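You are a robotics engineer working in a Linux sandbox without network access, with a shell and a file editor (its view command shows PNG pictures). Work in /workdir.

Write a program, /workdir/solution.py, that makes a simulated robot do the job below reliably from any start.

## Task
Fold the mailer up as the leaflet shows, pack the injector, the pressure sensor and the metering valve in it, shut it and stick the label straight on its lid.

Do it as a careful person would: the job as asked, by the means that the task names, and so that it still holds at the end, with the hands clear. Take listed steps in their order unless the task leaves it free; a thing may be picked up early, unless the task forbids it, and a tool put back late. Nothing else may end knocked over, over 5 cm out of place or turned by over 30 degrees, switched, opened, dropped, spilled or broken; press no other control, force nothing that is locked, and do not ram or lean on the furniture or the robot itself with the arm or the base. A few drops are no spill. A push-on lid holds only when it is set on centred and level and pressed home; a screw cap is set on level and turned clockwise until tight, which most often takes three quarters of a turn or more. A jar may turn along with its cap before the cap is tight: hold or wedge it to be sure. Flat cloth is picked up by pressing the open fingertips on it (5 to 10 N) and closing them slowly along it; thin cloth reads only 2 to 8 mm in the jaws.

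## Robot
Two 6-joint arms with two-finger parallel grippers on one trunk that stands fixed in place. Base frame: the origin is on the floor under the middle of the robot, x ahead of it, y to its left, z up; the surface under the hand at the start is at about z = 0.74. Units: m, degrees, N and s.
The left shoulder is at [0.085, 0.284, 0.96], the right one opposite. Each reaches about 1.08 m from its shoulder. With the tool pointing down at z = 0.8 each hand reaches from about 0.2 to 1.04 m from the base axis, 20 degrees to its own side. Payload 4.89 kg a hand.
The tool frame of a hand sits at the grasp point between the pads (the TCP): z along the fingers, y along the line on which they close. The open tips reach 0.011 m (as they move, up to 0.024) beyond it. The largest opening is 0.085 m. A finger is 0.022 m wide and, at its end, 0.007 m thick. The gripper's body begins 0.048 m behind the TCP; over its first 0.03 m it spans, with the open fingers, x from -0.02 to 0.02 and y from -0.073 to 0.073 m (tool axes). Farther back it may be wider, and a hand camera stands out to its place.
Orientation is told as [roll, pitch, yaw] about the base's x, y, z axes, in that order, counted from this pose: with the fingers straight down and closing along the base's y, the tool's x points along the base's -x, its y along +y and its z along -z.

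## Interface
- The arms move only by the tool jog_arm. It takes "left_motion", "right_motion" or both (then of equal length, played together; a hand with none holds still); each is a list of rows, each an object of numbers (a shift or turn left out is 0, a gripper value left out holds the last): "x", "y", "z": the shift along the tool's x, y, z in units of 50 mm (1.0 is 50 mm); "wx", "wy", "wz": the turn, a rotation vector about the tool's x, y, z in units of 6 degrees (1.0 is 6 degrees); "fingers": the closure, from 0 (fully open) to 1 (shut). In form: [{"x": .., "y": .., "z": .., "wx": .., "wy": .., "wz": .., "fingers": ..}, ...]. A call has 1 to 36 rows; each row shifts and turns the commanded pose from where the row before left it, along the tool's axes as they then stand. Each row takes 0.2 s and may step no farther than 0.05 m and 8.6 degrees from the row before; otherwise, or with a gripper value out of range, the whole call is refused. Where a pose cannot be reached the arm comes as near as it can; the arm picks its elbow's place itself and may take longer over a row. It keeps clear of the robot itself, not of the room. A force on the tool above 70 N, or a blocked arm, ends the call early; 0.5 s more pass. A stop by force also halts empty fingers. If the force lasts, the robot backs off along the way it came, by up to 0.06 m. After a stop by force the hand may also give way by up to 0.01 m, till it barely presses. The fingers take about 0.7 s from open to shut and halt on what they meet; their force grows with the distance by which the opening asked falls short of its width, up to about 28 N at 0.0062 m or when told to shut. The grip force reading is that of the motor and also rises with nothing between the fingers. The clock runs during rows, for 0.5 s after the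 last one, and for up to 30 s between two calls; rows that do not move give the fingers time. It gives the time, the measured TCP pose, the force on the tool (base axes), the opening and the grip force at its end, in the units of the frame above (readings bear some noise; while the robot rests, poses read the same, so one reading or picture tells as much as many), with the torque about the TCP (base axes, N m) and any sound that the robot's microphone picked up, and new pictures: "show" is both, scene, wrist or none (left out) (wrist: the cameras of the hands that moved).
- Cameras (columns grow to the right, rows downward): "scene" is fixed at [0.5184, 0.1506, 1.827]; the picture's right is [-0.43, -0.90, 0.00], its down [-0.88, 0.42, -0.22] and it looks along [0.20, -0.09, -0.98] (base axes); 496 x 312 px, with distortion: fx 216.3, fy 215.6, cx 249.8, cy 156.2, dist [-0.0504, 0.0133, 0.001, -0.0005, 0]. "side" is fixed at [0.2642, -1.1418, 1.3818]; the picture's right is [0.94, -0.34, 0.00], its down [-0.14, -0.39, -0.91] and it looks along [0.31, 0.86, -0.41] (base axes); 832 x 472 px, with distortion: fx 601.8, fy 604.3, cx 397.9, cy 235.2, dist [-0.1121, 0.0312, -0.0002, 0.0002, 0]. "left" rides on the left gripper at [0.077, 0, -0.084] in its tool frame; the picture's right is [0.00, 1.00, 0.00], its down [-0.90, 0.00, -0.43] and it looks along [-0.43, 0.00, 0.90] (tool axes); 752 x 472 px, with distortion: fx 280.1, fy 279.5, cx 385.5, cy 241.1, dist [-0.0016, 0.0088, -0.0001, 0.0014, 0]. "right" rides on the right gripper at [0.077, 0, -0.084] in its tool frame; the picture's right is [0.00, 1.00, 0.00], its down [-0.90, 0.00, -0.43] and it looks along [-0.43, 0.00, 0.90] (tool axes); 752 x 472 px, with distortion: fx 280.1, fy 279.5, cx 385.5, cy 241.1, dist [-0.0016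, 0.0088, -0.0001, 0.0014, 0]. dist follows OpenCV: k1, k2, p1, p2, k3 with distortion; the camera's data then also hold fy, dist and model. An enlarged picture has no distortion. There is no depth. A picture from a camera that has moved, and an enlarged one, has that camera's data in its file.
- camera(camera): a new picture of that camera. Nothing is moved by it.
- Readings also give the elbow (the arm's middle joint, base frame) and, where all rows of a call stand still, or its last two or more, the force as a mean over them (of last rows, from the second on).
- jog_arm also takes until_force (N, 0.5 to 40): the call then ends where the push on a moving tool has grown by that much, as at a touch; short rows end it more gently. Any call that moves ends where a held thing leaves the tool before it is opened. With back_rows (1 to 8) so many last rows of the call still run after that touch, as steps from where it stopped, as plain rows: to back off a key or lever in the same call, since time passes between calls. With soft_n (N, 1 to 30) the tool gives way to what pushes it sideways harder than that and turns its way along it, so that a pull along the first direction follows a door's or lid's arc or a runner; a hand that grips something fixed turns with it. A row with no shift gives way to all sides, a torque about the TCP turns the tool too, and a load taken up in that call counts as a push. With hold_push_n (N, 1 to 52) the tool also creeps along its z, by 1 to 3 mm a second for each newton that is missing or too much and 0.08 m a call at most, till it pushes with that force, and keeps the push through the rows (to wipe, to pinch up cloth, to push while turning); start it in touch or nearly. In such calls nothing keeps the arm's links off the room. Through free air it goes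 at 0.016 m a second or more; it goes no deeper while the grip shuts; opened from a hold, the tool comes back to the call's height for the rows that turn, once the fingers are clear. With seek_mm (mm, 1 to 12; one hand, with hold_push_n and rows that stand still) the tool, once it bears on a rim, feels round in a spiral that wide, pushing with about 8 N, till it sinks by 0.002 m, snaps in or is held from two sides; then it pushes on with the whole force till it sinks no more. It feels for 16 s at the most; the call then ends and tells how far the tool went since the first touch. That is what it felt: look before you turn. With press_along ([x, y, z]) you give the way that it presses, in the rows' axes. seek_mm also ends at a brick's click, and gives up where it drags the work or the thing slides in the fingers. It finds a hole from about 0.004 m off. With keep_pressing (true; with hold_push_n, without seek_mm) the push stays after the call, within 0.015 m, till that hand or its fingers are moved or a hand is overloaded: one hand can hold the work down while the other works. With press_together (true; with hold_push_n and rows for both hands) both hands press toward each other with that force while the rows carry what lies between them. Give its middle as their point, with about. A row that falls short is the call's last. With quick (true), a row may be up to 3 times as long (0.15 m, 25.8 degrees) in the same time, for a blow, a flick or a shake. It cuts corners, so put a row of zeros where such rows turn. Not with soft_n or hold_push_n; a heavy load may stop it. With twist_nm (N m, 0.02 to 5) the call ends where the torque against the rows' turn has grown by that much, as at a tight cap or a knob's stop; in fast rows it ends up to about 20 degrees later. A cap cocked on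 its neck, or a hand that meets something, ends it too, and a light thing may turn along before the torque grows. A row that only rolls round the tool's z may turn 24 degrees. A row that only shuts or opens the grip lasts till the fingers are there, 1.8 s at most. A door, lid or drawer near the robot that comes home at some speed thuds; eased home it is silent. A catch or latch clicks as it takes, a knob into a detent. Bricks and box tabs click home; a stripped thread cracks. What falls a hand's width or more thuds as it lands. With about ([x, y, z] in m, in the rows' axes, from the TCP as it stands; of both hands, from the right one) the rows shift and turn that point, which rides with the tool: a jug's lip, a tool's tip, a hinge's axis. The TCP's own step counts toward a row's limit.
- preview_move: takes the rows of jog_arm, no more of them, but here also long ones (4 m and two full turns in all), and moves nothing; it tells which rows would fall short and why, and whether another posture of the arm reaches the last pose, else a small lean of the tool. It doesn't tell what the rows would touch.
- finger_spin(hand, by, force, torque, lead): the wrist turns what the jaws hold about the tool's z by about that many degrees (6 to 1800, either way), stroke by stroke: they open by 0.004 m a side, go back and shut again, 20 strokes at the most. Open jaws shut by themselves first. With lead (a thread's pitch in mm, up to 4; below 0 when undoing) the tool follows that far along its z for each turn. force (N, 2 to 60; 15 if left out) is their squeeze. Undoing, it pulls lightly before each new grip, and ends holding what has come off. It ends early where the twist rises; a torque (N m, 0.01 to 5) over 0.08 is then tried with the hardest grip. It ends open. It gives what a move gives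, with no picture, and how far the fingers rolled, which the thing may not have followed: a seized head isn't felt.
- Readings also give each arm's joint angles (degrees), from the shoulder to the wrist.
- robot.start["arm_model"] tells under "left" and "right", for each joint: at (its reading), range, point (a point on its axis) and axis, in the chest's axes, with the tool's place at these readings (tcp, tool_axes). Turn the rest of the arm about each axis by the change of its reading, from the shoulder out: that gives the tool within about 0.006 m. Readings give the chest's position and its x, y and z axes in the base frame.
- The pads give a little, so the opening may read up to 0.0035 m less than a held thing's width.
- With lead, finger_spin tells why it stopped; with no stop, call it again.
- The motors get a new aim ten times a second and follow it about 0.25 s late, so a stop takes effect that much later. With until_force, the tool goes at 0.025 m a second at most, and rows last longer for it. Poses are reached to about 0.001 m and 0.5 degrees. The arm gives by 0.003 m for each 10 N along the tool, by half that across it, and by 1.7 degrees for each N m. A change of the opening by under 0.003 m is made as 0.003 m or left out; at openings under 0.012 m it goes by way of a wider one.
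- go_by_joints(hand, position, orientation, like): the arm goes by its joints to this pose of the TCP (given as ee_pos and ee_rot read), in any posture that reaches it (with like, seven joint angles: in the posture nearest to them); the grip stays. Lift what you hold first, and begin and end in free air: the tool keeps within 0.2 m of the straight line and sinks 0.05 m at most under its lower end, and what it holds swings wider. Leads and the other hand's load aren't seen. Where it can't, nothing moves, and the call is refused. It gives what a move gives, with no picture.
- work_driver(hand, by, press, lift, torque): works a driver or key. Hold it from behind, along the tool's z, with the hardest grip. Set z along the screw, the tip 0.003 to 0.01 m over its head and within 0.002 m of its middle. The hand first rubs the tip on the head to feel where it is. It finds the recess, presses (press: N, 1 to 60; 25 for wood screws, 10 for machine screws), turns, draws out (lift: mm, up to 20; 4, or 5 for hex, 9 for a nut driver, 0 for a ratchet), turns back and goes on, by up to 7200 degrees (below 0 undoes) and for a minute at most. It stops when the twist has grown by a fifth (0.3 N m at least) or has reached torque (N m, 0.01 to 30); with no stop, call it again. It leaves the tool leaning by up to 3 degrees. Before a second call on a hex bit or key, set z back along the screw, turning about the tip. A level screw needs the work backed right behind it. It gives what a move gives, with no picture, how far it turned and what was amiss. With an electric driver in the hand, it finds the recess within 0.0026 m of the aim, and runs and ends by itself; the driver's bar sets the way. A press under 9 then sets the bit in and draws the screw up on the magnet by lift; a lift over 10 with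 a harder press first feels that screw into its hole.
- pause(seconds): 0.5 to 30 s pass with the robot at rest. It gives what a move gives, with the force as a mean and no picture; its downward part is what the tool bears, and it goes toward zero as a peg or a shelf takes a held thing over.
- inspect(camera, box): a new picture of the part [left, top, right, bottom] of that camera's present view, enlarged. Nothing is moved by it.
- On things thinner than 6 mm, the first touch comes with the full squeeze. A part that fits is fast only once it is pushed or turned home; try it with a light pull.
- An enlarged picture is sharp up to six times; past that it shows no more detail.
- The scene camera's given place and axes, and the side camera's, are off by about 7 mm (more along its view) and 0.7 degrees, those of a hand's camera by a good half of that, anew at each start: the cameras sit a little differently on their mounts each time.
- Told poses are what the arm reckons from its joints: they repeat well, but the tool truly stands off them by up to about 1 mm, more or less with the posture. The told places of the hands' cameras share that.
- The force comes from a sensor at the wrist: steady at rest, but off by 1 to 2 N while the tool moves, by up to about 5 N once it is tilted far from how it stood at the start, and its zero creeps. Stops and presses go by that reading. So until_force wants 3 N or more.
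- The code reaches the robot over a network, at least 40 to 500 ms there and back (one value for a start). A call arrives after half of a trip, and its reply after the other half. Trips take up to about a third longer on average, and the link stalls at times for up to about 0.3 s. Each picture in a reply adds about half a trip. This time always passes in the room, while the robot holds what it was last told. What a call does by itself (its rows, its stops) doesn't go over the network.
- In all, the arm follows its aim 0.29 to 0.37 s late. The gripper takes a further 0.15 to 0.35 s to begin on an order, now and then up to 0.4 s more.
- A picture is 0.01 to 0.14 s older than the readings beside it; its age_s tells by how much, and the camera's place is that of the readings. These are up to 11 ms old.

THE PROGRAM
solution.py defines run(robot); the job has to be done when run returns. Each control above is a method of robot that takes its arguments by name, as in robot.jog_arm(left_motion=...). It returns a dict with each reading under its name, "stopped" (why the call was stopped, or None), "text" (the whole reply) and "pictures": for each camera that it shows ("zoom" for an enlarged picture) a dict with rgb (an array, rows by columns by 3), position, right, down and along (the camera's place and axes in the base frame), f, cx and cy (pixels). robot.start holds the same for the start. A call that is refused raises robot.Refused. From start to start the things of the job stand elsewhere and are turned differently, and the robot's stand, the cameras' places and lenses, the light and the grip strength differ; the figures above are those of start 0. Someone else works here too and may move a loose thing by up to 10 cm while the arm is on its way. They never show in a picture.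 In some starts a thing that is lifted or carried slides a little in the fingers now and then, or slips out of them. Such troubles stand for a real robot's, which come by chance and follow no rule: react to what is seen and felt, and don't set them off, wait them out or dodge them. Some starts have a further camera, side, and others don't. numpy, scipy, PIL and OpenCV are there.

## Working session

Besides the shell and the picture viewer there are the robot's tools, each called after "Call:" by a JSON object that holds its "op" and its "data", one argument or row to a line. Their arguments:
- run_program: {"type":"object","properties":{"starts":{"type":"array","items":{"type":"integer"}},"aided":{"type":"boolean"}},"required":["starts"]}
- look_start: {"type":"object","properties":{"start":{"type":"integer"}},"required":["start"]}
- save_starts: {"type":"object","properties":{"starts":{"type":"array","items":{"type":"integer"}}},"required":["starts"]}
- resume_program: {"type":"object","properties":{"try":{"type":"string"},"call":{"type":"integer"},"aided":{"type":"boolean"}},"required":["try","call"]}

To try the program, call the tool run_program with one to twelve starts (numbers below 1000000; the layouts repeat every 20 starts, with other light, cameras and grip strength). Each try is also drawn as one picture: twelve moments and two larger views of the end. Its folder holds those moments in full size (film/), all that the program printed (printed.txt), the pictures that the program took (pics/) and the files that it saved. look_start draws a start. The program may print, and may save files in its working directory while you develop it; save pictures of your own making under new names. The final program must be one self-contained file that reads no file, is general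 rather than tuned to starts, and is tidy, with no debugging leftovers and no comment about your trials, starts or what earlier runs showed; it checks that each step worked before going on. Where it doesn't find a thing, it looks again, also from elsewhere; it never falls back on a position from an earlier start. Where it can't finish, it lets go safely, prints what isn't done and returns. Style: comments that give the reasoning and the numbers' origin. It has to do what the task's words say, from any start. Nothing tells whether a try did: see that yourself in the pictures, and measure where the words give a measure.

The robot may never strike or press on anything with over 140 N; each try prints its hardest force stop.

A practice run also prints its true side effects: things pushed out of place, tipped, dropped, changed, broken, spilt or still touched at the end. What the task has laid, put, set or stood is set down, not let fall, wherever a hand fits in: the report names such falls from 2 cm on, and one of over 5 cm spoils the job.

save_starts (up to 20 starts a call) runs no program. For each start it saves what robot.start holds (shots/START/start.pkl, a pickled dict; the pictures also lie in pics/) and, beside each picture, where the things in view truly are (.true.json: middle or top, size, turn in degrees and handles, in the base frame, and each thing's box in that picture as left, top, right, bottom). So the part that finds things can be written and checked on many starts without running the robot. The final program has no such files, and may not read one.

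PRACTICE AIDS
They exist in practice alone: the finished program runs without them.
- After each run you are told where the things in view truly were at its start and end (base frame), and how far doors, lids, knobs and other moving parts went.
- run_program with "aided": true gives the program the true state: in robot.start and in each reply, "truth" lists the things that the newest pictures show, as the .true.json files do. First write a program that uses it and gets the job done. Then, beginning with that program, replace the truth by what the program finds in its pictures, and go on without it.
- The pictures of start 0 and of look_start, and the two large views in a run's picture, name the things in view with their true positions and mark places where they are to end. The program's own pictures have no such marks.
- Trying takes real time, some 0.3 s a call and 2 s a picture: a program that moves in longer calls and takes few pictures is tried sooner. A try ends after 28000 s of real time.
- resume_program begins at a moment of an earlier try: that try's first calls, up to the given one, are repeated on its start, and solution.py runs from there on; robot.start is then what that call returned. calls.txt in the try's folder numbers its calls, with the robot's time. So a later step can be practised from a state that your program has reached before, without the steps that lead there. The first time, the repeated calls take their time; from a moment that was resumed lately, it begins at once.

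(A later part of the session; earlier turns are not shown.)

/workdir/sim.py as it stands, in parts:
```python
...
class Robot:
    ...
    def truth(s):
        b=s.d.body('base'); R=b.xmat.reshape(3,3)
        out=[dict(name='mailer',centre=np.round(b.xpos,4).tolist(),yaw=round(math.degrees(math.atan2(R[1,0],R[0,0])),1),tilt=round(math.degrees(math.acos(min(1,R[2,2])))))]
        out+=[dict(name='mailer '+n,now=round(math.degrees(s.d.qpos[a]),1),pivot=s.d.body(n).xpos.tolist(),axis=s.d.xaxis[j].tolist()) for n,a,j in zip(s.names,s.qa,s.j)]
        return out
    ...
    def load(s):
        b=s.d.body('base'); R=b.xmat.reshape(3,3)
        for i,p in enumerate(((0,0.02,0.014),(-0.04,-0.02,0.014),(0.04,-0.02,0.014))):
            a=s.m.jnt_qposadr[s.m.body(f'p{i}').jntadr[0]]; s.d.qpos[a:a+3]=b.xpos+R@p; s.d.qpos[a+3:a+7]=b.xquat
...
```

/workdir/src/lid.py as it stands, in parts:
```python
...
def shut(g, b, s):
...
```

View /workdir/v/a.png

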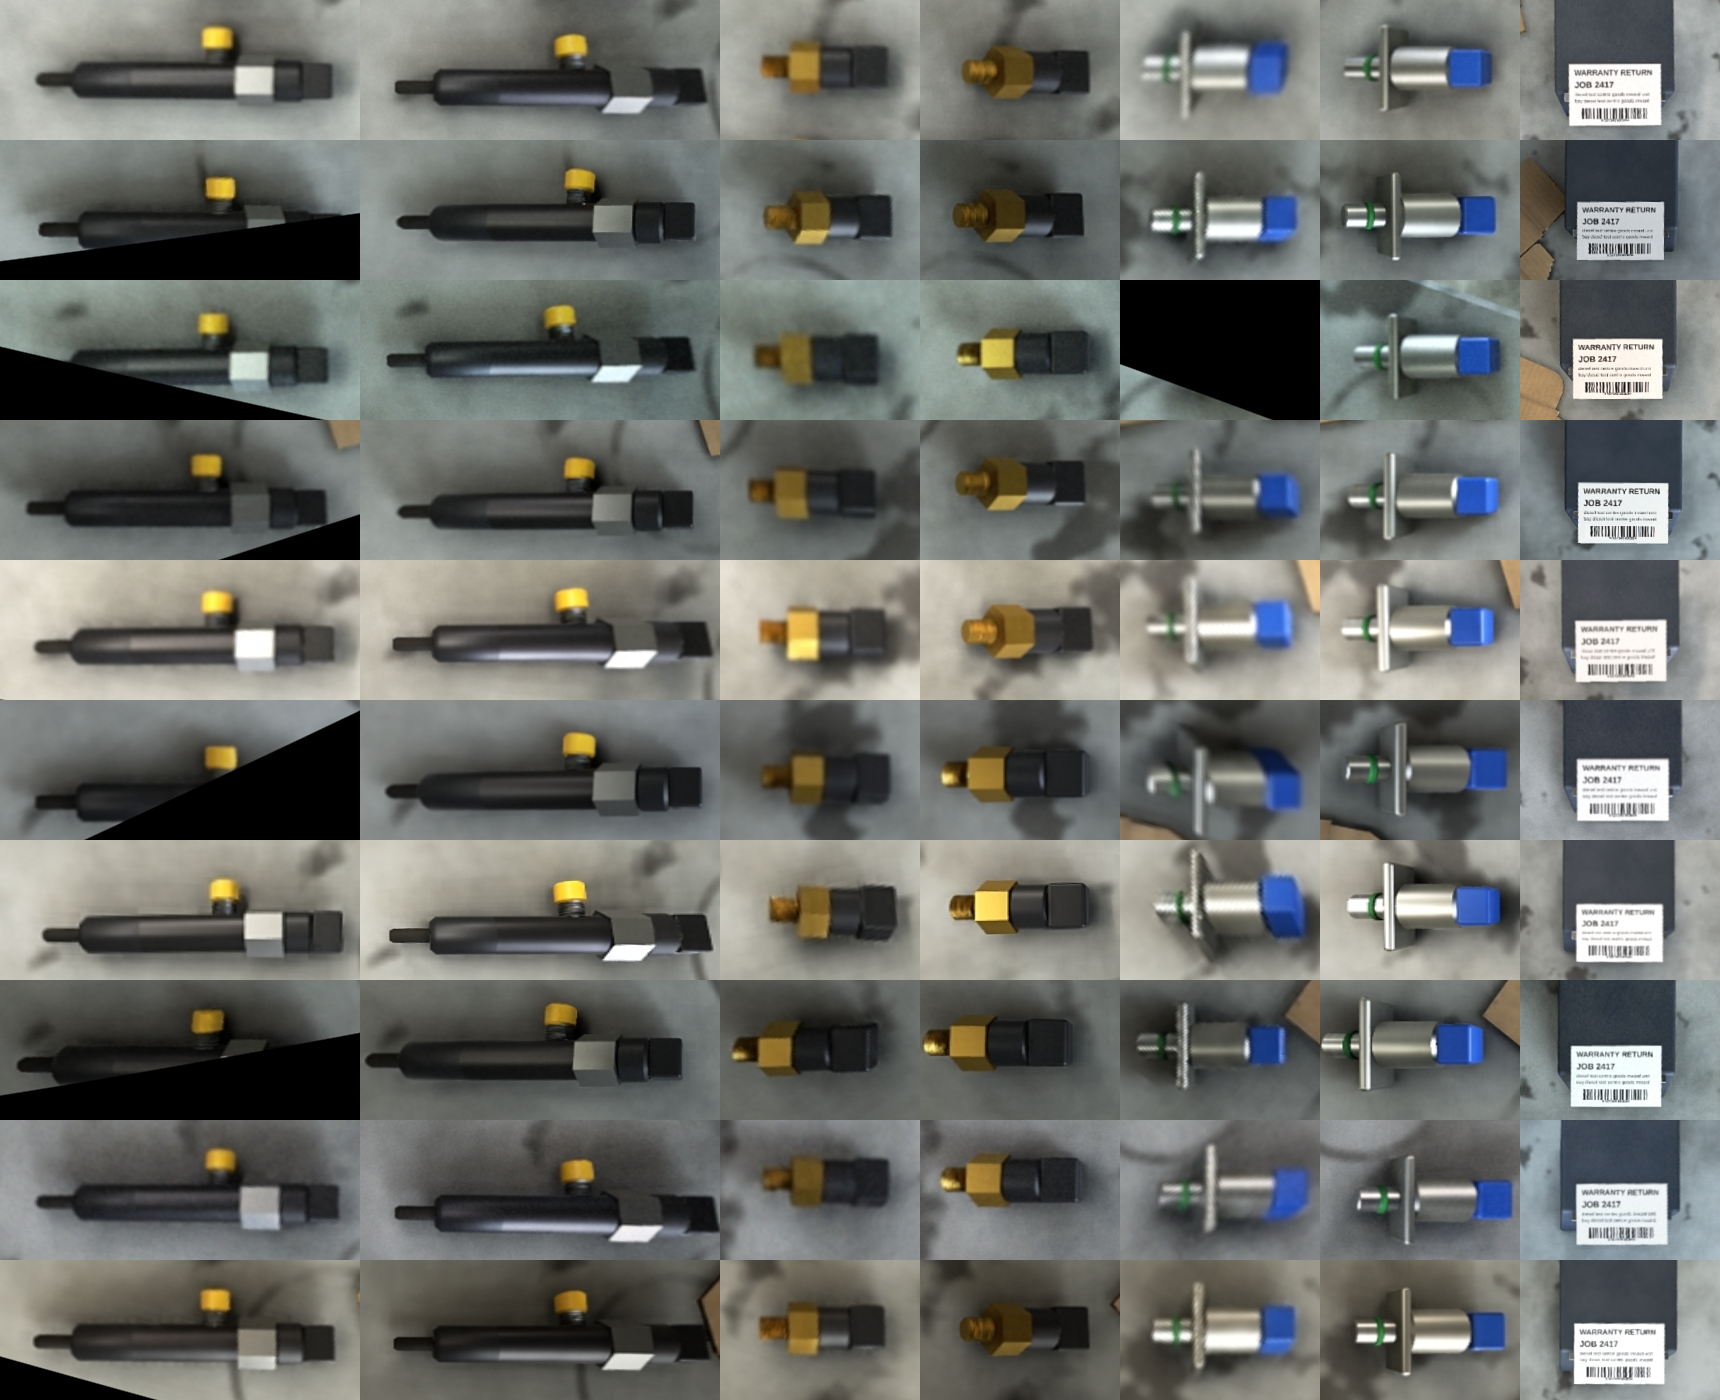

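```bash
mkdir -p /workdir/f && cd /workdir && cat > f/a_core.py <<'EOF'
"""Fold a roll-end mailer, pack three parts in it, shut it and label it.

Lengths are in mm and angles in degrees. Heights count from the table top. Places on the mailer
are (u, v, z): u to the right along its base, v toward its lid, both from the middle of the base.
A side s is +1 for the right end and the right hand, -1 for the left.
"""
import math
import re

import cv2
import numpy as np
from scipy.spatial.transform import Rotation

TABLE_TOP = np.array([0.0, 0.0, 0.74])    # m, in the base frame; given with the task
HAND = {1: 'right', -1: 'left'}
UP = np.array([0.0, 0.0, 1.0])
DOWN = np.diag([-1.0, 1.0, -1.0])         # tool axes with the fingers straight down
OPEN = 85                                 # the gripper's largest opening
PAD_HALF_WIDTH, PAD_THICKNESS = 11.0, 6.7
CAMERA_ON_TOOL = np.array([77.0, 0.0, -84.0])
CAMERA_TILT = 25.5                        # between a hand camera's view and the fingers


class GiveUp(Exception):
    """A step that the rest of the job rests on could not be done."""


# ---------------------------------------------------------------- geometry

def V(*a):
    return np.array(a, float)


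def sind(a):
    return math.sin(math.radians(a))


def cosd(a):
    return math.cos(math.radians(a))


def wrap(a, period=360):
    return (a + period / 2) % period - period / 2


def unit(a):
    return a / np.linalg.norm(a)


def turned(rotvec):
    return cv2.Rodrigues(np.radians(np.asarray(rotvec, float)))[0]


def rot(axis, angle):
    return turned(np.eye(3)['xyz'.index(axis)] * angle)


def tool(toward=0, lean=0, spin=0):
    """Tool axes in a frame. The wrist leans toward 0: right, 90: back, -90: front. With no spin
    the fingers close along u and the camera is at the front."""
    return turned(V(-sind(toward), cosd(toward), 0) * lean) @ rot('z', 90 + spin) @ DOWN


def sided(s, toward=0, lean=0, spin=0):
    """As tool() for the right side, and its mirror image for the left."""
    return tool(toward if s > 0 else 180 - toward, lean, s * spin)


def tip_reach(gap):
    """How far the fingertips stand beyond the TCP. They swing on 57.5 mm links, from 11 mm when
    open to 24 mm when shut."""
    return math.sqrt(57.5 ** 2 - (gap / 2 - 5.7) ** 2) - 33.5


class Frame:
    """A level frame at a thing, in which hand poses are laid out."""

    def __init__(self, x, y, yaw, z=0.0):
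        self.origin, self.yaw, self.axes = V(x, y, z), yaw, rot('z', yaw)

    def world(self, p):
        return self.origin + np.asarray(p, float) @ self.axes.T

    def local(self, p):
        return (np.asarray(p, float) - self.origin) @ self.axes

    def at(self, p, axes, gap=0.0, on=None, finger=None):
        """The waypoint (TCP, tool axes, opening) that puts the middle of the fingertips at p.
        on: the normal of a surface through p, on which the tips' nearest edge is to rest instead.
        finger: a direction that picks the one finger whose tip is meant."""
        p = np.asarray(p, float)
        if on is not None:
            half = PAD_THICKNESS + gap / 2 if finger is None else PAD_THICKNESS / 2
            p = p + on * (PAD_HALF_WIDTH * abs(on @ axes[:, 0]) + half * abs(on @ axes[:, 1]))
        if finger is not None:
            p = p - axes[:, 1] * np.sign(axes[:, 1] @ finger) * (gap + PAD_THICKNESS) / 2
        return self.world(p - axes[:, 2] * tip_reach(gap)), self.axes @ axes, gap


def viewpoint(eye, target, yaw=0):
    """The waypoint that puts a hand's camera at eye and shows the target 14 degrees above the
    picture's middle, where the open fingers don't hide it."""
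    sight, right = unit(target - eye), rot('z', yaw) @ V(0, 1, 0)
    right = unit(right - sight * (right @ sight))
    along = turned(right * (CAMERA_TILT - 14)) @ sight
    axes = np.column_stack([np.cross(right, along), right, along])
    return eye - axes @ CAMERA_ON_TOOL, axes, OPEN

EOF
cat > f/c_card.py <<'EOF'

# ---------------------------------------------------------------- the mailer's shape
# Measured on pictures of the flat blank.

CARD = 2.9                                          # thickness
HALF_LENGTH, HALF_WIDTH = 103.6, 49.2               # of the base, crease to crease
WALL_LENGTH, WALL_HEIGHT = 100.2, 52.6              # long walls: half their length, and height
OUTER_WALL, WALL_TOP, INNER_WALL = 53.1, 6.6, 51.0  # the three strips of an end roll
LID_LENGTH, LID_WIDTH = 91.5, 94.2                  # half its length, and crease to crease


def lay_out_panels():
    """name: (parent, a point of its crease, the axis it folds up about, its outline when flat)."""
    def whole(half):
        return half + [(-u, v) for u, v in reversed(half)]

    top = HALF_WIDTH + WALL_HEIGHT
    brim = top + LID_WIDTH
    panels = {
        'base': (None, (0, 0), (0, 0), whole([(HALF_LENGTH, -HALF_WIDTH), (HALF_LENGTH, HALF_WIDTH)])),
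        'front wall': ('base', (0, -HALF_WIDTH), (-1, 0), whole([(WALL_LENGTH, -top), (WALL_LENGTH, -HALF_WIDTH)])),
        'back wall': ('base', (0, HALF_WIDTH), (1, 0), whole([(WALL_LENGTH, HALF_WIDTH), (WALL_LENGTH, top)])),
        'lid': ('back wall', (0, top), (1, 0), whole([(LID_LENGTH, top), (LID_LENGTH, brim)])),
        'tuck flap': ('lid', (0, brim), (1, 0), whole([(87, brim), (87, 222), (81, 236), (66, 242)]))}
    ear = [(WALL_LENGTH, 52.3), (141, 52.3), (144.5, 56), (144.5, 83.5), (119, 99.5), (WALL_LENGTH, 100.5)]
    wing = [(LID_LENGTH, 102.5), (103, 104), (112, 110), (122, 121), (135.5, 142), (135.5, 171), (LID_LENGTH, 187)]
    u1, u2, u3 = HALF_LENGTH + np.cumsum([OUTER_WALL, WALL_TOP, INNER_WALL])
    for s, side in HAND.items():
        for name, parent, outline in (
                ('front ear', 'front wall', [(u, -v) for u, v in ear]),
                ('back ear', 'back wall', ear),
                ('lid wing', 'lid', wing),
                ('outer wall', 'base', [(HALF_LENGTH, -50.7), (u1, -50.7), (u1, 50.7), (HALF_LENGTH, 50.7)]),
                ('wall top', f'{side} outer wall', [(u1, -46.7), (u2, -46.7), (u2, 46.7), (u1, 46.7)]),
                ('inner wall', f'{side} wall top', [(u2, -46.5), (u3, -43.5), (u3, 43.5), (u2, 46.5)])):
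            outline = [(s * u, v) for u, v in outline]
            panels[f'{side} {name}'] = (parent, outline[0], (0, -s), outline)
    return panels


PANELS = lay_out_panels()
SLABS = {name: V(*[(u, v, z) for z in (0, CARD) for u, v in panel[3]]) for name, panel in PANELS.items()}
SLAB_CORNERS = np.split(np.arange(sum(map(len, SLABS.values()))), np.cumsum([len(a) for a in SLABS.values()])[:-1])


def frame_of(state):
    return Frame(state['x'], state['y'], state['yaw'])


def corners(state):
    """The corners of all panels. A state holds x, y, yaw and the angle of each folded crease."""
    placed = {None: (rot('z', state['yaw']), V(state['x'], state['y'], 0))}
    points = []
    for name, (parent, crease, axis, _) in PANELS.items():
        axes, shift = placed[parent]
        if state.get(name):
            fold, hinge = turned(V(*axis, 0) * state[name]), V(*crease, CARD / 2)
            axes, shift = axes @ fold, shift + axes @ (hinge - fold @ hinge)
        placed[name] = axes, shift
        points.append(SLABS[name] @ axes.T + shift)
    return np.vstack(points)

EOF
python3 - <<'EOF'
import cv2,numpy as np,glob
ims=[]
for s in range(9):
    f=sorted(glob.glob(f'/workdir/runs/050_start{s}/pics/*{"left" if s%2 else "right"}.png'))[1]
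    im=cv2.imread(f).astype(np.float32); w=np.log((im[...,2]+10)/(im[...,0]+10))
    m=np.median(w); h=np.histogram(w,np.arange(-0.4,1.01,0.1))[0]*1000//w.size
    print(s,round(m,2),h)
    ims.append(cv2.resize(cv2.applyColorMap(np.clip((w-m+0.2)*255,0,255).astype(np.uint8),cv2.COLORMAP_JET),(560,352),interpolation=cv2.INTER_AREA))
cv2.imwrite('/workdir/v/a.png',np.vstack([np.hstack(ims[i:i+3]) for i in (0,3,6)]))
EOF
```

```text
0 0.03 [  2   3  72 181 491 139  11   6  64   2   0   0   0   0]
1 -0.03 [  2  13 153 493 185  37   6  51  19   0   0   1   1   1]
2 0.1 [  1   2  11 109 338 355  56   8  15  72   0   0   0   0]
3 -0.01 [  1   8 110 400 322  39   5  14  60   0   0   0   1   1]
4 0.09 [  2   3   8 126 426 286  41   7  23  56   0   0   0   0]
5 -0.03 [  1   7 105 503 207  48   6  30  47   0   1   0   1   1]
6 0.06 [  3   3  51 142 470 206  14   5  58  10   0   0   0   0]
7 0.0 [  2  11  66 345 376  61  12  13  68   0   0   0   0   0]
8 -0.1 [ 11 115 337 362  54   6   8  73   0   0   0   0   0   0]
```

View /workdir/v/a.png

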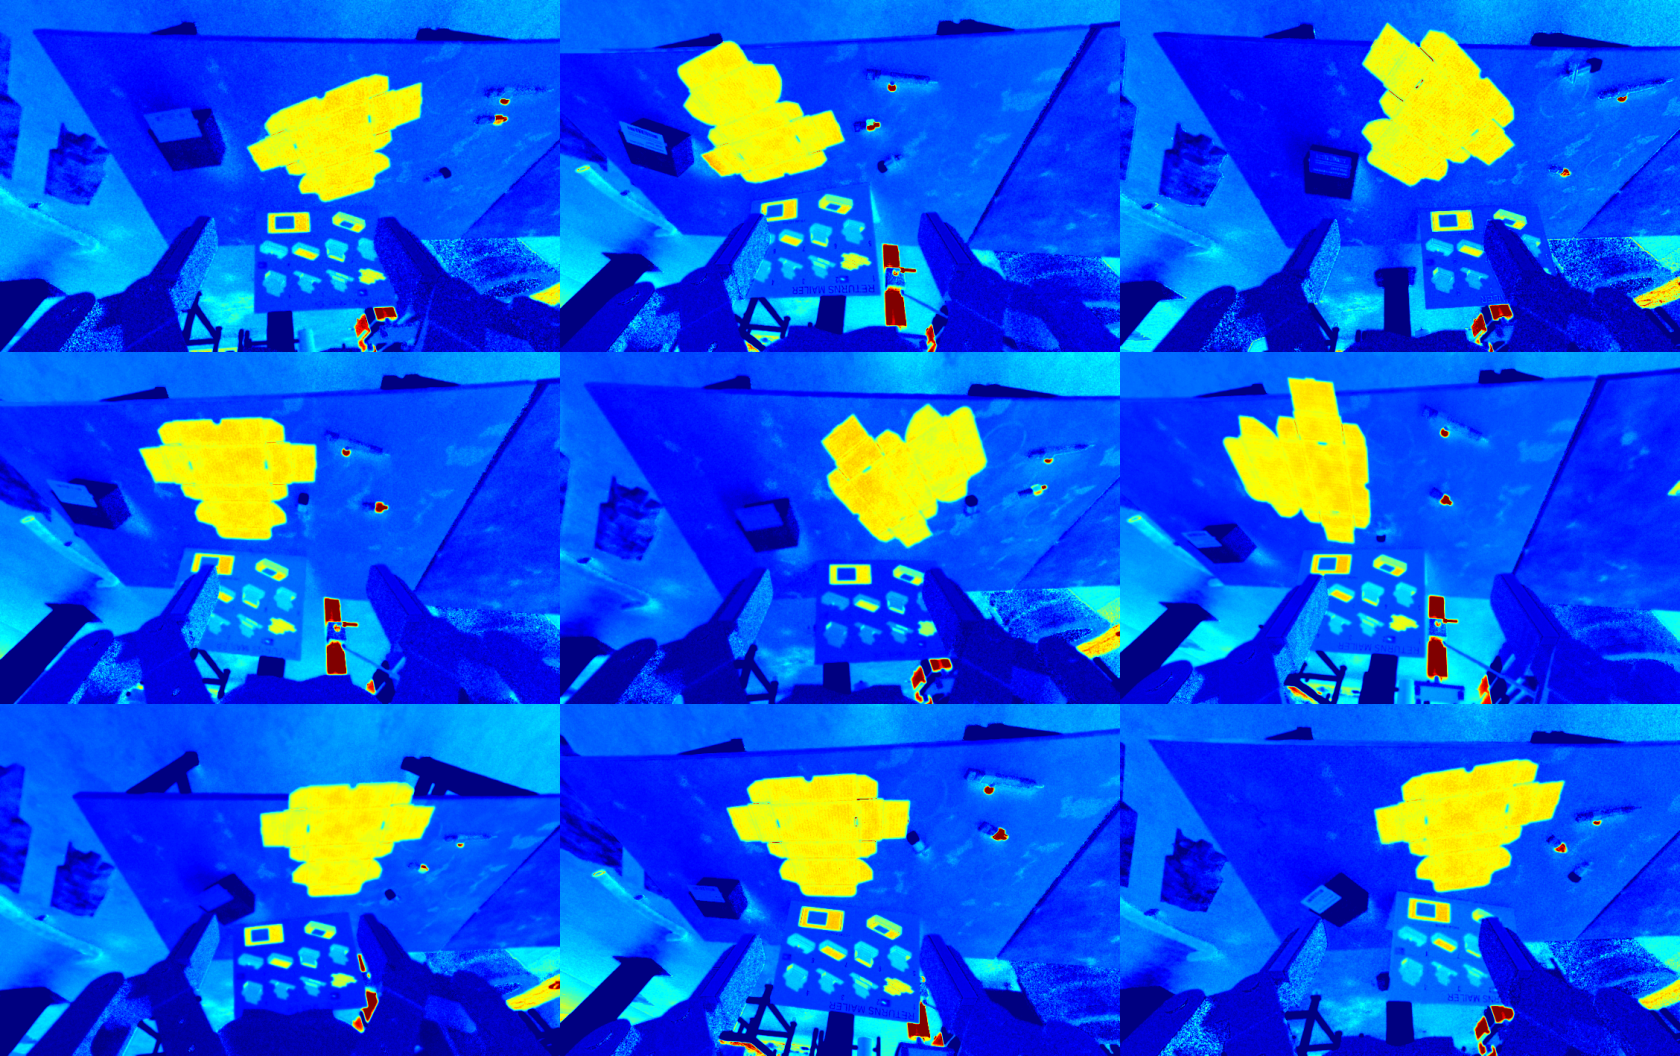

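```bash
cd /workdir && cat > f/d_eye.py <<'EOF'

# ---------------------------------------------------------------- pictures

class Picture:
    """A hand camera's picture. mount holds how that camera sits off its told place: a shift and
    a turn in its own axes, the same for all its pictures."""

    def __init__(self, data, mount):
        self.rgb, self.mount = np.asarray(data['rgb'])[..., :3].astype(np.float32), mount
        self.told_eye = (V(*data['position']) - TABLE_TOP) * 1000
        self.told_axes = Rotation.from_matrix(np.column_stack([data['right'], data['down'], data['along']])).as_matrix()
        self.focal, self.middle = V(data['f'], data.get('fy', data['f'])), V(data['cx'], data['cy'])
        self.dist = list(data.get('dist') or [0] * 5)
        self.size = V(self.rgb.shape[1], self.rgb.shape[0])
        # Ratios of colours don't change with shading. The room is mostly grey, which gives their
        # zero; card lies 0.42 above it in log(red / blue), table and floor less than 0.15.
        log = np.log(cv2.GaussianBlur(self.rgb, (0, 0), 0.7) + 10)
        self.light = self.rgb.mean(2)
        warm, green = log[..., 0] - log[..., 2], log[..., 1] - (log[..., 0] + log[..., 2]) / 2
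        lit = self.light > np.median(self.light)
        grey = lit & (warm < np.percentile(warm[lit], 10) + 0.25)
        self.warm, self.green = warm - np.median(warm[grey]), green - np.median(green[grey])
        self.light = self.light / np.median(self.light[grey])
        self.card = (self.warm > 0.24) & (self.warm < 0.75)
        # Black is most often a gripper, which may hide card as well as not.
        self.vote = np.where(self.card, 1.0, np.where(self.light < 0.4, 0.0, -1.0)).astype(np.float32)

    def eye(self):
        return self.told_eye + self.told_axes @ self.mount[:3]

    def axes(self):
        return self.told_axes @ turned(self.mount[3:])

    def project(self, points):
        p = (np.asarray(points, float) - self.eye()) @ self.axes()
        x, y = np.clip(np.moveaxis(p[..., :2] / np.maximum(p[..., 2:], 1), -1, 0), -6, 6)
        k1, k2, p1, p2, k3 = self.dist
        r2 = np.minimum(x * x + y * y, 3)    # the lens model holds only within the picture
        k = 1 + r2 * (k1 + r2 * (k2 + r2 * k3))
        bent = x * k + 2 * p1 * x * y + p2 * (r2 + 2 * x * x), y * k + p1 * (r2 + 2 * y * y) + 2 * p2 * x * y
        return np.stack(bent, -1) * self.focal + self.middle

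    def holds(self, pixels, margin=0):
        return np.all((pixels >= margin) & (pixels <= self.size - 1 - margin), -1)

    def from_above(self, image, frame, half_u, half_v, step, fill=0.0):
        """An image laid on the level plane of a frame: columns run along u, rows along v."""
        u, v = np.meshgrid(np.arange(-half_u, half_u + step / 2, step), np.arange(-half_v, half_v + step / 2, step))
        return sample(image, self.project(frame.world(np.dstack([u, v, 0 * u]))), fill)


def sample(image, pixels, fill=0.0):
    return cv2.remap(np.asarray(image, np.float32), pixels.astype(np.float32), None, cv2.INTER_LINEAR,
                     borderMode=cv2.BORDER_CONSTANT, borderValue=fill)


def fill_convex(canvas, pixels, value=1):
    cv2.fillConvexPoly(canvas, cv2.convexHull(np.round(np.asarray(pixels) * 16).astype(np.int32)), value, shift=4)


# ---------------------------------------------------------------- seeing the mailer

def shadow(picture, points, shrink=1):
    """The pixels that the mailer would cover."""
    canvas = np.zeros((picture.size[::-1] // shrink).astype(int), np.uint8)
    pixels = (picture.project(points) + 0.5) / shrink - 0.5
    for slab in SLAB_CORNERS:
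        fill_convex(canvas, pixels[slab])
    return canvas


def agreement(pictures, state):
    """The card that a state explains, less what it covers that isn't card, in cm^2 a picture."""
    points, total = corners(state), 0.0
    for picture in pictures:
        votes = cv2.resize(picture.vote, tuple((picture.size // 2).astype(int)), interpolation=cv2.INTER_AREA)
        pixel = 2 * np.linalg.norm(picture.eye() - frame_of(state).origin) / picture.focal[0] / 10
        total += float((votes * shadow(picture, points, 2)).sum()) * pixel ** 2
    return total / len(pictures)


def climb(pictures, state, steps, rounds):
    """Improves the agreement by steps in one value at a time, halved from round to round."""
    best = agreement(pictures, state)
    for scale in 0.5 ** np.arange(rounds):
        gained = True
        while gained:
            gained = False
            for key, step in steps.items():
                for sign in (1, -1):
                    other = {**state, key: state.get(key, 0) + sign * step * scale}
                    score = agreement(pictures, other)
                    if score > best + 0.1:
                        state, best, gained = other, score, True
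                        break
    return state, best


def outline_matches(picture, points, reach):
    """Points on the outline that the mailer would have, each with the nearest place within reach
    pixels across it where the card does end. A point is given by its weights of the corners."""
    pixels, covered = picture.project(points), shadow(picture, points)
    weights, normals = [], []
    for slab in SLAB_CORNERS:
        ring = slab[cv2.convexHull(pixels[slab].astype(np.float32), returnPoints=False).ravel()]
        for a, b in zip(ring, np.roll(ring, -1)):
            edge = pixels[b] - pixels[a]
            count = min(int(np.linalg.norm(edge) / 5), 60)
            for t in (np.arange(count) + 0.5) / max(count, 1):
                weights.append(np.bincount([a, b], [1 - t, t], len(points)))
                normals.append(unit(V(edge[1], -edge[0])))
    weights, normals = np.reshape(weights, (-1, len(points))), np.reshape(normals, (-1, 2))
    if not len(weights):
        return weights, normals, normals
    spots = picture.project(weights @ points)
    offsets = np.arange(-reach - 2, reach + 2.01, 0.5)
    lines = spots[:, None] + offsets[:, None] * normals[:, None]
    bare = sample(covered, lines)[:, (offsets > 1.4) & (offsets < 4.1)].max(1) < 0.6
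    warm, light = sample(np.clip(picture.warm, 0.0, 0.5), lines), sample(picture.light, lines)
    drop = warm[:, 2:-6] - warm[:, 6:-2]
    drop[(warm[:, :-8] < 0.26) | (warm[:, 8:] > 0.24) | (light[:, 8:] < 0.25)] = 0
    peak = np.argmax(drop * (1 - 0.4 * abs(offsets[4:-4]) / reach), 1)
    close = drop ** 2 * (abs(np.arange(drop.shape[1]) - peak[:, None]) <= 3)
    found = close @ offsets[4:-4] / (close.sum(1) + 1e-9)
    keep = bare & (drop.max(1) > 0.1) & picture.holds(spots, reach + 3)
    return weights[keep], normals[keep], (spots + found[:, None] * normals)[keep]


def refine(pictures, state, spread, mounts=()):
    """Fits the state's outline to the pictures' edges. spread: the values that may change, with
    how far each is expected to. mounts: camera mounts to be fitted as well; the task puts them
    about 4 mm and 0.4 degrees off. Returns the state and how many points fit within 1.5 pixels."""
    keys = list(spread)
    scale = np.concatenate([list(spread.values())] + [[4, 4, 4, 0.4, 0.4, 0.4]] * len(mounts))
    first = np.concatenate([[state.get(key, 0) for key in keys]] + list(mounts))

    def take(change):
        values = first + change * scale
        for i, mount in enumerate(mounts):
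            mount[:] = values[len(keys) + 6 * i:][:6]
        return {**state, **dict(zip(keys, values.tolist()))}

    def misses(change):
        points = corners(take(change))
        return np.concatenate([((picture.project(weights @ points) - seen) * normals).sum(1)
                               for picture, (weights, normals, seen) in zip(pictures, matches)])

    change = np.zeros(len(first))
    for reach in (12, 9, 6, 4, 3, 3):
        matches = [outline_matches(picture, corners(take(change)), reach) for picture in pictures]
        slopes = np.column_stack([(misses(change + d) - misses(change)) / 0.02 for d in 0.02 * np.eye(len(change))])
        for _ in range(3):
            miss = misses(change)
            trust = 1 / (1 + (4 * miss / reach) ** 2)
            change = change - np.linalg.solve(slopes.T * trust @ slopes + 4 * np.eye(len(change)),
                                              slopes.T * trust @ miss + 4 * change)
    fitting = int((abs(misses(change)) < 1.5).sum())
    return take(change), fitting


def card_middle(pictures):
    """The middle of the largest stretch of card on the table, or None."""
    table, half, step = Frame(750, 0, 0), (450, 700), 5
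    card = np.max([p.from_above(p.card, table, *half, step) for p in pictures], 0) > 0.5
    card = cv2.morphologyEx(card.astype(np.uint8), cv2.MORPH_OPEN, np.ones((7, 7), np.uint8))
    count, _, stats, middles = cv2.connectedComponentsWithStats(card)
    if count < 2:
        return None
    return table.world(V(*(middles[1 + np.argmax(stats[1:, cv2.CC_STAT_AREA])] * step - half), 0))


def search_mailer(pictures, state):
    """Looks for the mailer, folded as in state, anywhere and turned any way."""
    middle, tries = card_middle(pictures), []
    if middle is None:
        return state, 0.0
    for yaw in range(0, 360, 30):
        guess = {**state, 'x': 0, 'y': 0, 'yaw': yaw}
        guess['x'], guess['y'] = (middle - corners(guess).mean(0))[:2]
        tries.append(climb(pictures, guess, {'x': 24, 'y': 24, 'yaw': 10}, 2))
    return climb(pictures, max(tries, key=lambda t: t[1])[0], {'x': 8, 'y': 8, 'yaw': 3}, 3)

EOF
cat > ft.py <<'EOF'
"""dev helpers for the final code"""
import glob, json, pickle, time, cv2, numpy as np
def src(pat='f/[a-y]_*.py'): return '\n'.join(open(f).read() for f in sorted(glob.glob('/workdir/'+pat)))
exec(src())
def data(path):
    d=json.load(open(path.replace('.png','.json'))); d['rgb']=cv2.imread(path)[:,:,::-1].copy(); return d
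def pics(run,s,hand): return sorted(glob.glob(f'/workdir/runs/{run}_start{s}/pics/*_{hand}.png'))
def draw(p,state,col=(0,0,255)):
    im=p.rgb[...,::-1].astype(np.uint8).copy(); px=p.project(corners(state))
    for sl in SLAB_CORNERS: cv2.polylines(im,[cv2.convexHull(np.round(px[sl]*16).astype(np.int32))],True,col,1,cv2.LINE_AA,4)
    return im
EOF
cat > t1.py <<'EOF'
from ft import *
out={}; acc=[]
for s in range(10):
    T=pickle.load(open(f'runs/050_start{s}/truth.pkl','rb')); M={h:np.zeros(6) for h in ('left','right')}
    P={h:[Picture(data(f),M[h]) for f in pics('050',s,h)] for h in M}
    t=time.time(); st,sc=search_mailer([P['left'][1],P['right'][1]],{}); t1=time.time()-t
    use=P['left'][1:4]+P['right'][1:4]
    st,n=refine(use,st,{'x':10,'y':10,'yaw':3},list(M.values())); st,n=refine(use,st,{'x':10,'y':10,'yaw':3},list(M.values()))
    c=T['mailer']['centre']
    print(s,f"{t1:.1f} {time.time()-t:.1f}s sc={sc:.0f} {agreement(use,st):.0f} n={n} err {st['x']-c[0]*1000:.1f} {st['y']-c[1]*1000:.1f} {wrap(st['yaw']-T['mailer']['yaw']):.2f}",M['left'].round(1),M['right'].round(1))
    out[s]=(st,M)
    for p in use: acc.append(p.from_above(np.dstack([p.warm,p.light,p.light*0+1]),Frame(*frame_of(st).world((0,70,0))[:2],st['yaw'],1.5),230,185,0.5))
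pickle.dump(out,open('v/cal050.pkl','wb'))
a=np.median(acc,0); im=np.clip(np.dstack([a[...,1]*150,a[...,1]*150,a[...,1]*100+a[...,0]*250]),0,255).astype(np.uint8)[::-1]
im=cv2.resize(im,None,fx=2,fy=2,interpolation=cv2.INTER_CUBIC)
for n,p in PANELS.items(): cv2.polylines(im,[np.round(((V(*p[3])*(1,-1)+(230,255))*4+0.5)*16).astype(np.int32)],True,(255,0,0),1,cv2.LINE_AA,4)
cv2.imwrite('v/a.png',im[:,800:])
EOF
python3 t1.py
```

```text
0 0.2 0.7s sc=858 964 n=829 err 0.4 -0.3 0.26 [ 0.5 -0.1 -0.6 -0.1  0.2 -0.3] [-2.6  0.9  8.1 -0.2 -0.7 -0.1]
1 0.2 0.7s sc=1113 1113 n=854 err -0.6 -0.8 -0.58 [ 0.4  1.   3.3 -0.1  0.3  0.6] [-1.1 -0.9 -7.9 -0.7  0.3  0.4]
2 0.2 0.7s sc=1018 1022 n=870 err 0.4 -0.7 -0.30 [-1.5  3.9 -3.1 -0.1 -0.2  0.5] [-2.5 -3.1 -2.6 -0.1  0.1 -0.2]
3 0.2 0.7s sc=972 989 n=869 err -0.5 -1.2 0.30 [-3.2  1.6  0.2  0.2 -0.1 -0. ] [ 2.5  1.6  2.2  0.1 -0.1 -0.5]
4 0.2 0.7s sc=1105 1089 n=885 err 0.1 -0.3 -0.27 [ 0.5 -1.7  2.5 -0.2 -0.1  0.5] [ 0.5  0.4  1.8  0.1  0.2 -0. ]
5 0.2 0.7s sc=1120 1078 n=920 err 0.5 -0.4 -0.31 [-2.3 -2.2 11.7 -0.5 -0.   0.3] [ 3.9 -2.6  4.2 -0.2 -0.1 -0.4]
6 0.2 0.7s sc=878 972 n=850 err -1.0 -0.9 -0.27 [ 3.   0.2  3.6 -0.   0.3  0.4] [-0.6  1.6 -9.2 -0.5  0.   0.1]
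7 0.2 0.7s sc=966 984 n=832 err 1.4 0.6 0.25 [ 2.  -6.4  8.4  0.1 -0.1 -0.1] [-4.8  5.4  7.1  0.2  0.4  0.2]
8 0.2 0.7s sc=963 987 n=863 err 1.1 -0.4 0.21 [ 4.2 -1.8  3.6  0.2 -0.1 -0.3] [ 3.8  3.3  5.  -0.  -0.3  0.5]
9 0.2 0.7s sc=985 1014 n=864 err 0.5 -0.1 -0.53 [ 1.8 -0.5  0.2 -0.1 -0.1  0.1] [-1.9  1.   3.1 -0.3  0.4 -0. ]
```

View /workdir/v/a.png

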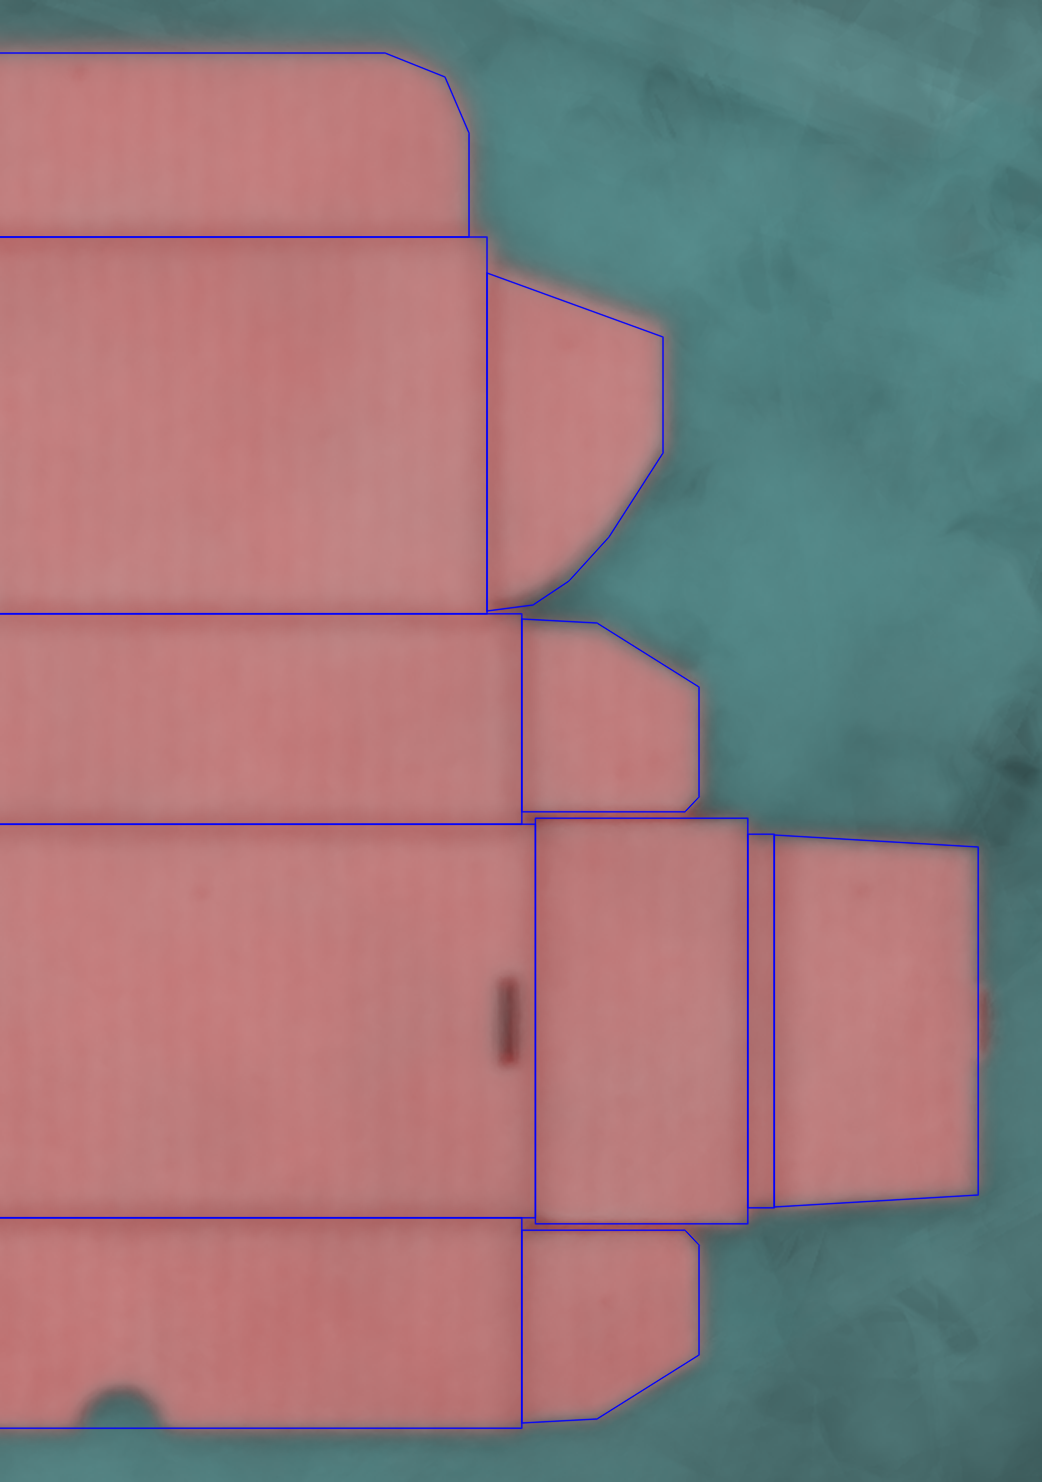

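```bash
cd /workdir && sed -i 's/wing = \[.*/wing = [(LID_LENGTH, 102.5), (103, 105), (112, 111), (122, 122), (135.5, 143), (135.5, 174.5), (LID_LENGTH, 191)]/; s/(87, 222), (81, 236), (66, 242)/(87, 223), (81, 237), (66, 243)/' f/c_card.py && cat > t2.py <<'EOF'
from ft import *
import collections
cal=pickle.load(open('v/cal050.pkl','rb')); E=collections.defaultdict(list); ALL=np.vstack(list(SLABS.values())); mz=[]
for s in range(10):
    st,M=cal[s]
    use=[Picture(data(f),M[h]) for h in M for f in pics('050',s,h)[1:4]]
    st,n=refine(use,st,{'x':10,'y':10,'yaw':3},list(M.values())); mz.append([M['left'][2],M['right'][2]]); cal[s]=(st,M)
    for p in use:
        pts=corners(st); w,nn,seen=outline_matches(p,pts,4); P=w@pts
        miss=((seen-p.project(P))*nn).sum(1)*np.linalg.norm(P-p.eye(),axis=1)/280
        for wi,m in zip(w,miss):
            a,b=np.nonzero(wi)[0]; A,B=[(abs(ALL[k][0]),ALL[k][1]) for k in (a,b)]
            if A==B and ALL[a][0]==ALL[b][0]: continue
            E[tuple(sorted((A,B)))].append(m)
for k,v in sorted(E.items()):
    if len(v)>60: print(np.round(k,1).tolist(),len(v),round(np.median(v),2),round(np.subtract(*np.percentile(v,(75,25))),2))
print(np.mean(mz)); pickle.dump(cal,open('v/cal050.pkl','wb'))
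EOF
python3 t2.py
```

```text
[[66.0, 243.0], [66.0, 243.0]] 848 -0.04 0.6
[[66.0, 243.0], [81.0, 237.0]] 150 0.44 0.83
[[81.0, 237.0], [87.0, 223.0]] 140 0.43 0.94
[[87.0, 196.0], [87.0, 223.0]] 296 0.2 0.73
[[91.5, 101.8], [91.5, 196.0]] 71 1.05 1.42
[[91.5, 191.0], [135.5, 174.5]] 603 -0.4 0.7
[[100.2, -101.8], [100.2, -101.8]] 1444 0.05 0.57
[[100.2, -100.5], [119.0, -99.5]] 235 -0.66 0.72
[[100.2, 100.5], [119.0, 99.5]] 117 -0.61 0.79
[[103.6, -50.7], [156.7, -50.7]] 151 -0.15 0.68
[[103.6, 50.7], [156.7, 50.7]] 156 -0.39 0.7
[[112.0, 111.0], [122.0, 122.0]] 147 -0.94 0.88
[[119.0, -99.5], [144.5, -83.5]] 389 0.01 0.85
[[119.0, 99.5], [144.5, 83.5]] 382 -0.11 0.74
[[122.0, 122.0], [135.5, 143.0]] 286 -0.31 0.78
[[135.5, 143.0], [135.5, 174.5]] 379 0.18 0.82
[[144.5, -83.5], [144.5, -56.0]] 391 0.16 1.0
[[144.5, 56.0], [144.5, 83.5]] 331 0.18 0.91
[[163.3, -46.5], [214.3, -43.5]] 609 -0.17 0.63
[[163.3, 46.5], [214.3, 43.5]] 706 -0.27 0.74
[[214.3, -43.5], [214.3, 43.5]] 1037 -0.1 1.29
1.073216535285266
```

```bash
cd /workdir && cat > t3.py <<'EOF'
from ft import *
cal=pickle.load(open('v/cal050.pkl','rb')); rows=[]
for s in (0,1,2,5,6,7):
    st,M=cal[s]; P={h:[Picture(data(f),M[h]) for f in pics('050',s,h)] for h in M}
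    tab=Frame(800,0,-90); ims=[]
    use=[P['left'][1],P['right'][1],P['left'][3],P['left'][4]]
    for p in use:
        a=p.from_above(np.log(p.light+0.05),tab,700,400,2.5,np.nan); ims.append(a)
    def hp(a):
        a=np.nan_to_num(a); return cv2.GaussianBlur(a,(0,0),1.2)-cv2.GaussianBlur(a,(0,0),5)
    H=[hp(a) for a in ims]; B=lambda x:cv2.GaussianBlur(x,(0,0),6)
    n=[B(H[i]*H[j])/np.sqrt(B(H[i]**2)*B(H[j]**2)+1e-10) for i,j in ((0,1),(0,2),(0,3),(2,3))]
    o=use[0].from_above(use[0].rgb,tab,700,400,2.5)[...,::-1].astype(np.uint8)
    c=lambda x:cv2.applyColorMap(np.clip(x*255,0,255).astype(np.uint8),cv2.COLORMAP_JET)
    rows.append(np.hstack([o,c(n[0]),c(np.max(n,0))])[::-1])
cv2.imwrite('v/a.png',cv2.resize(np.vstack(rows),None,fx=0.8,fy=0.8,interpolation=cv2.INTER_AREA))
EOF
python3 t3.py
```

```text
(no output)
```

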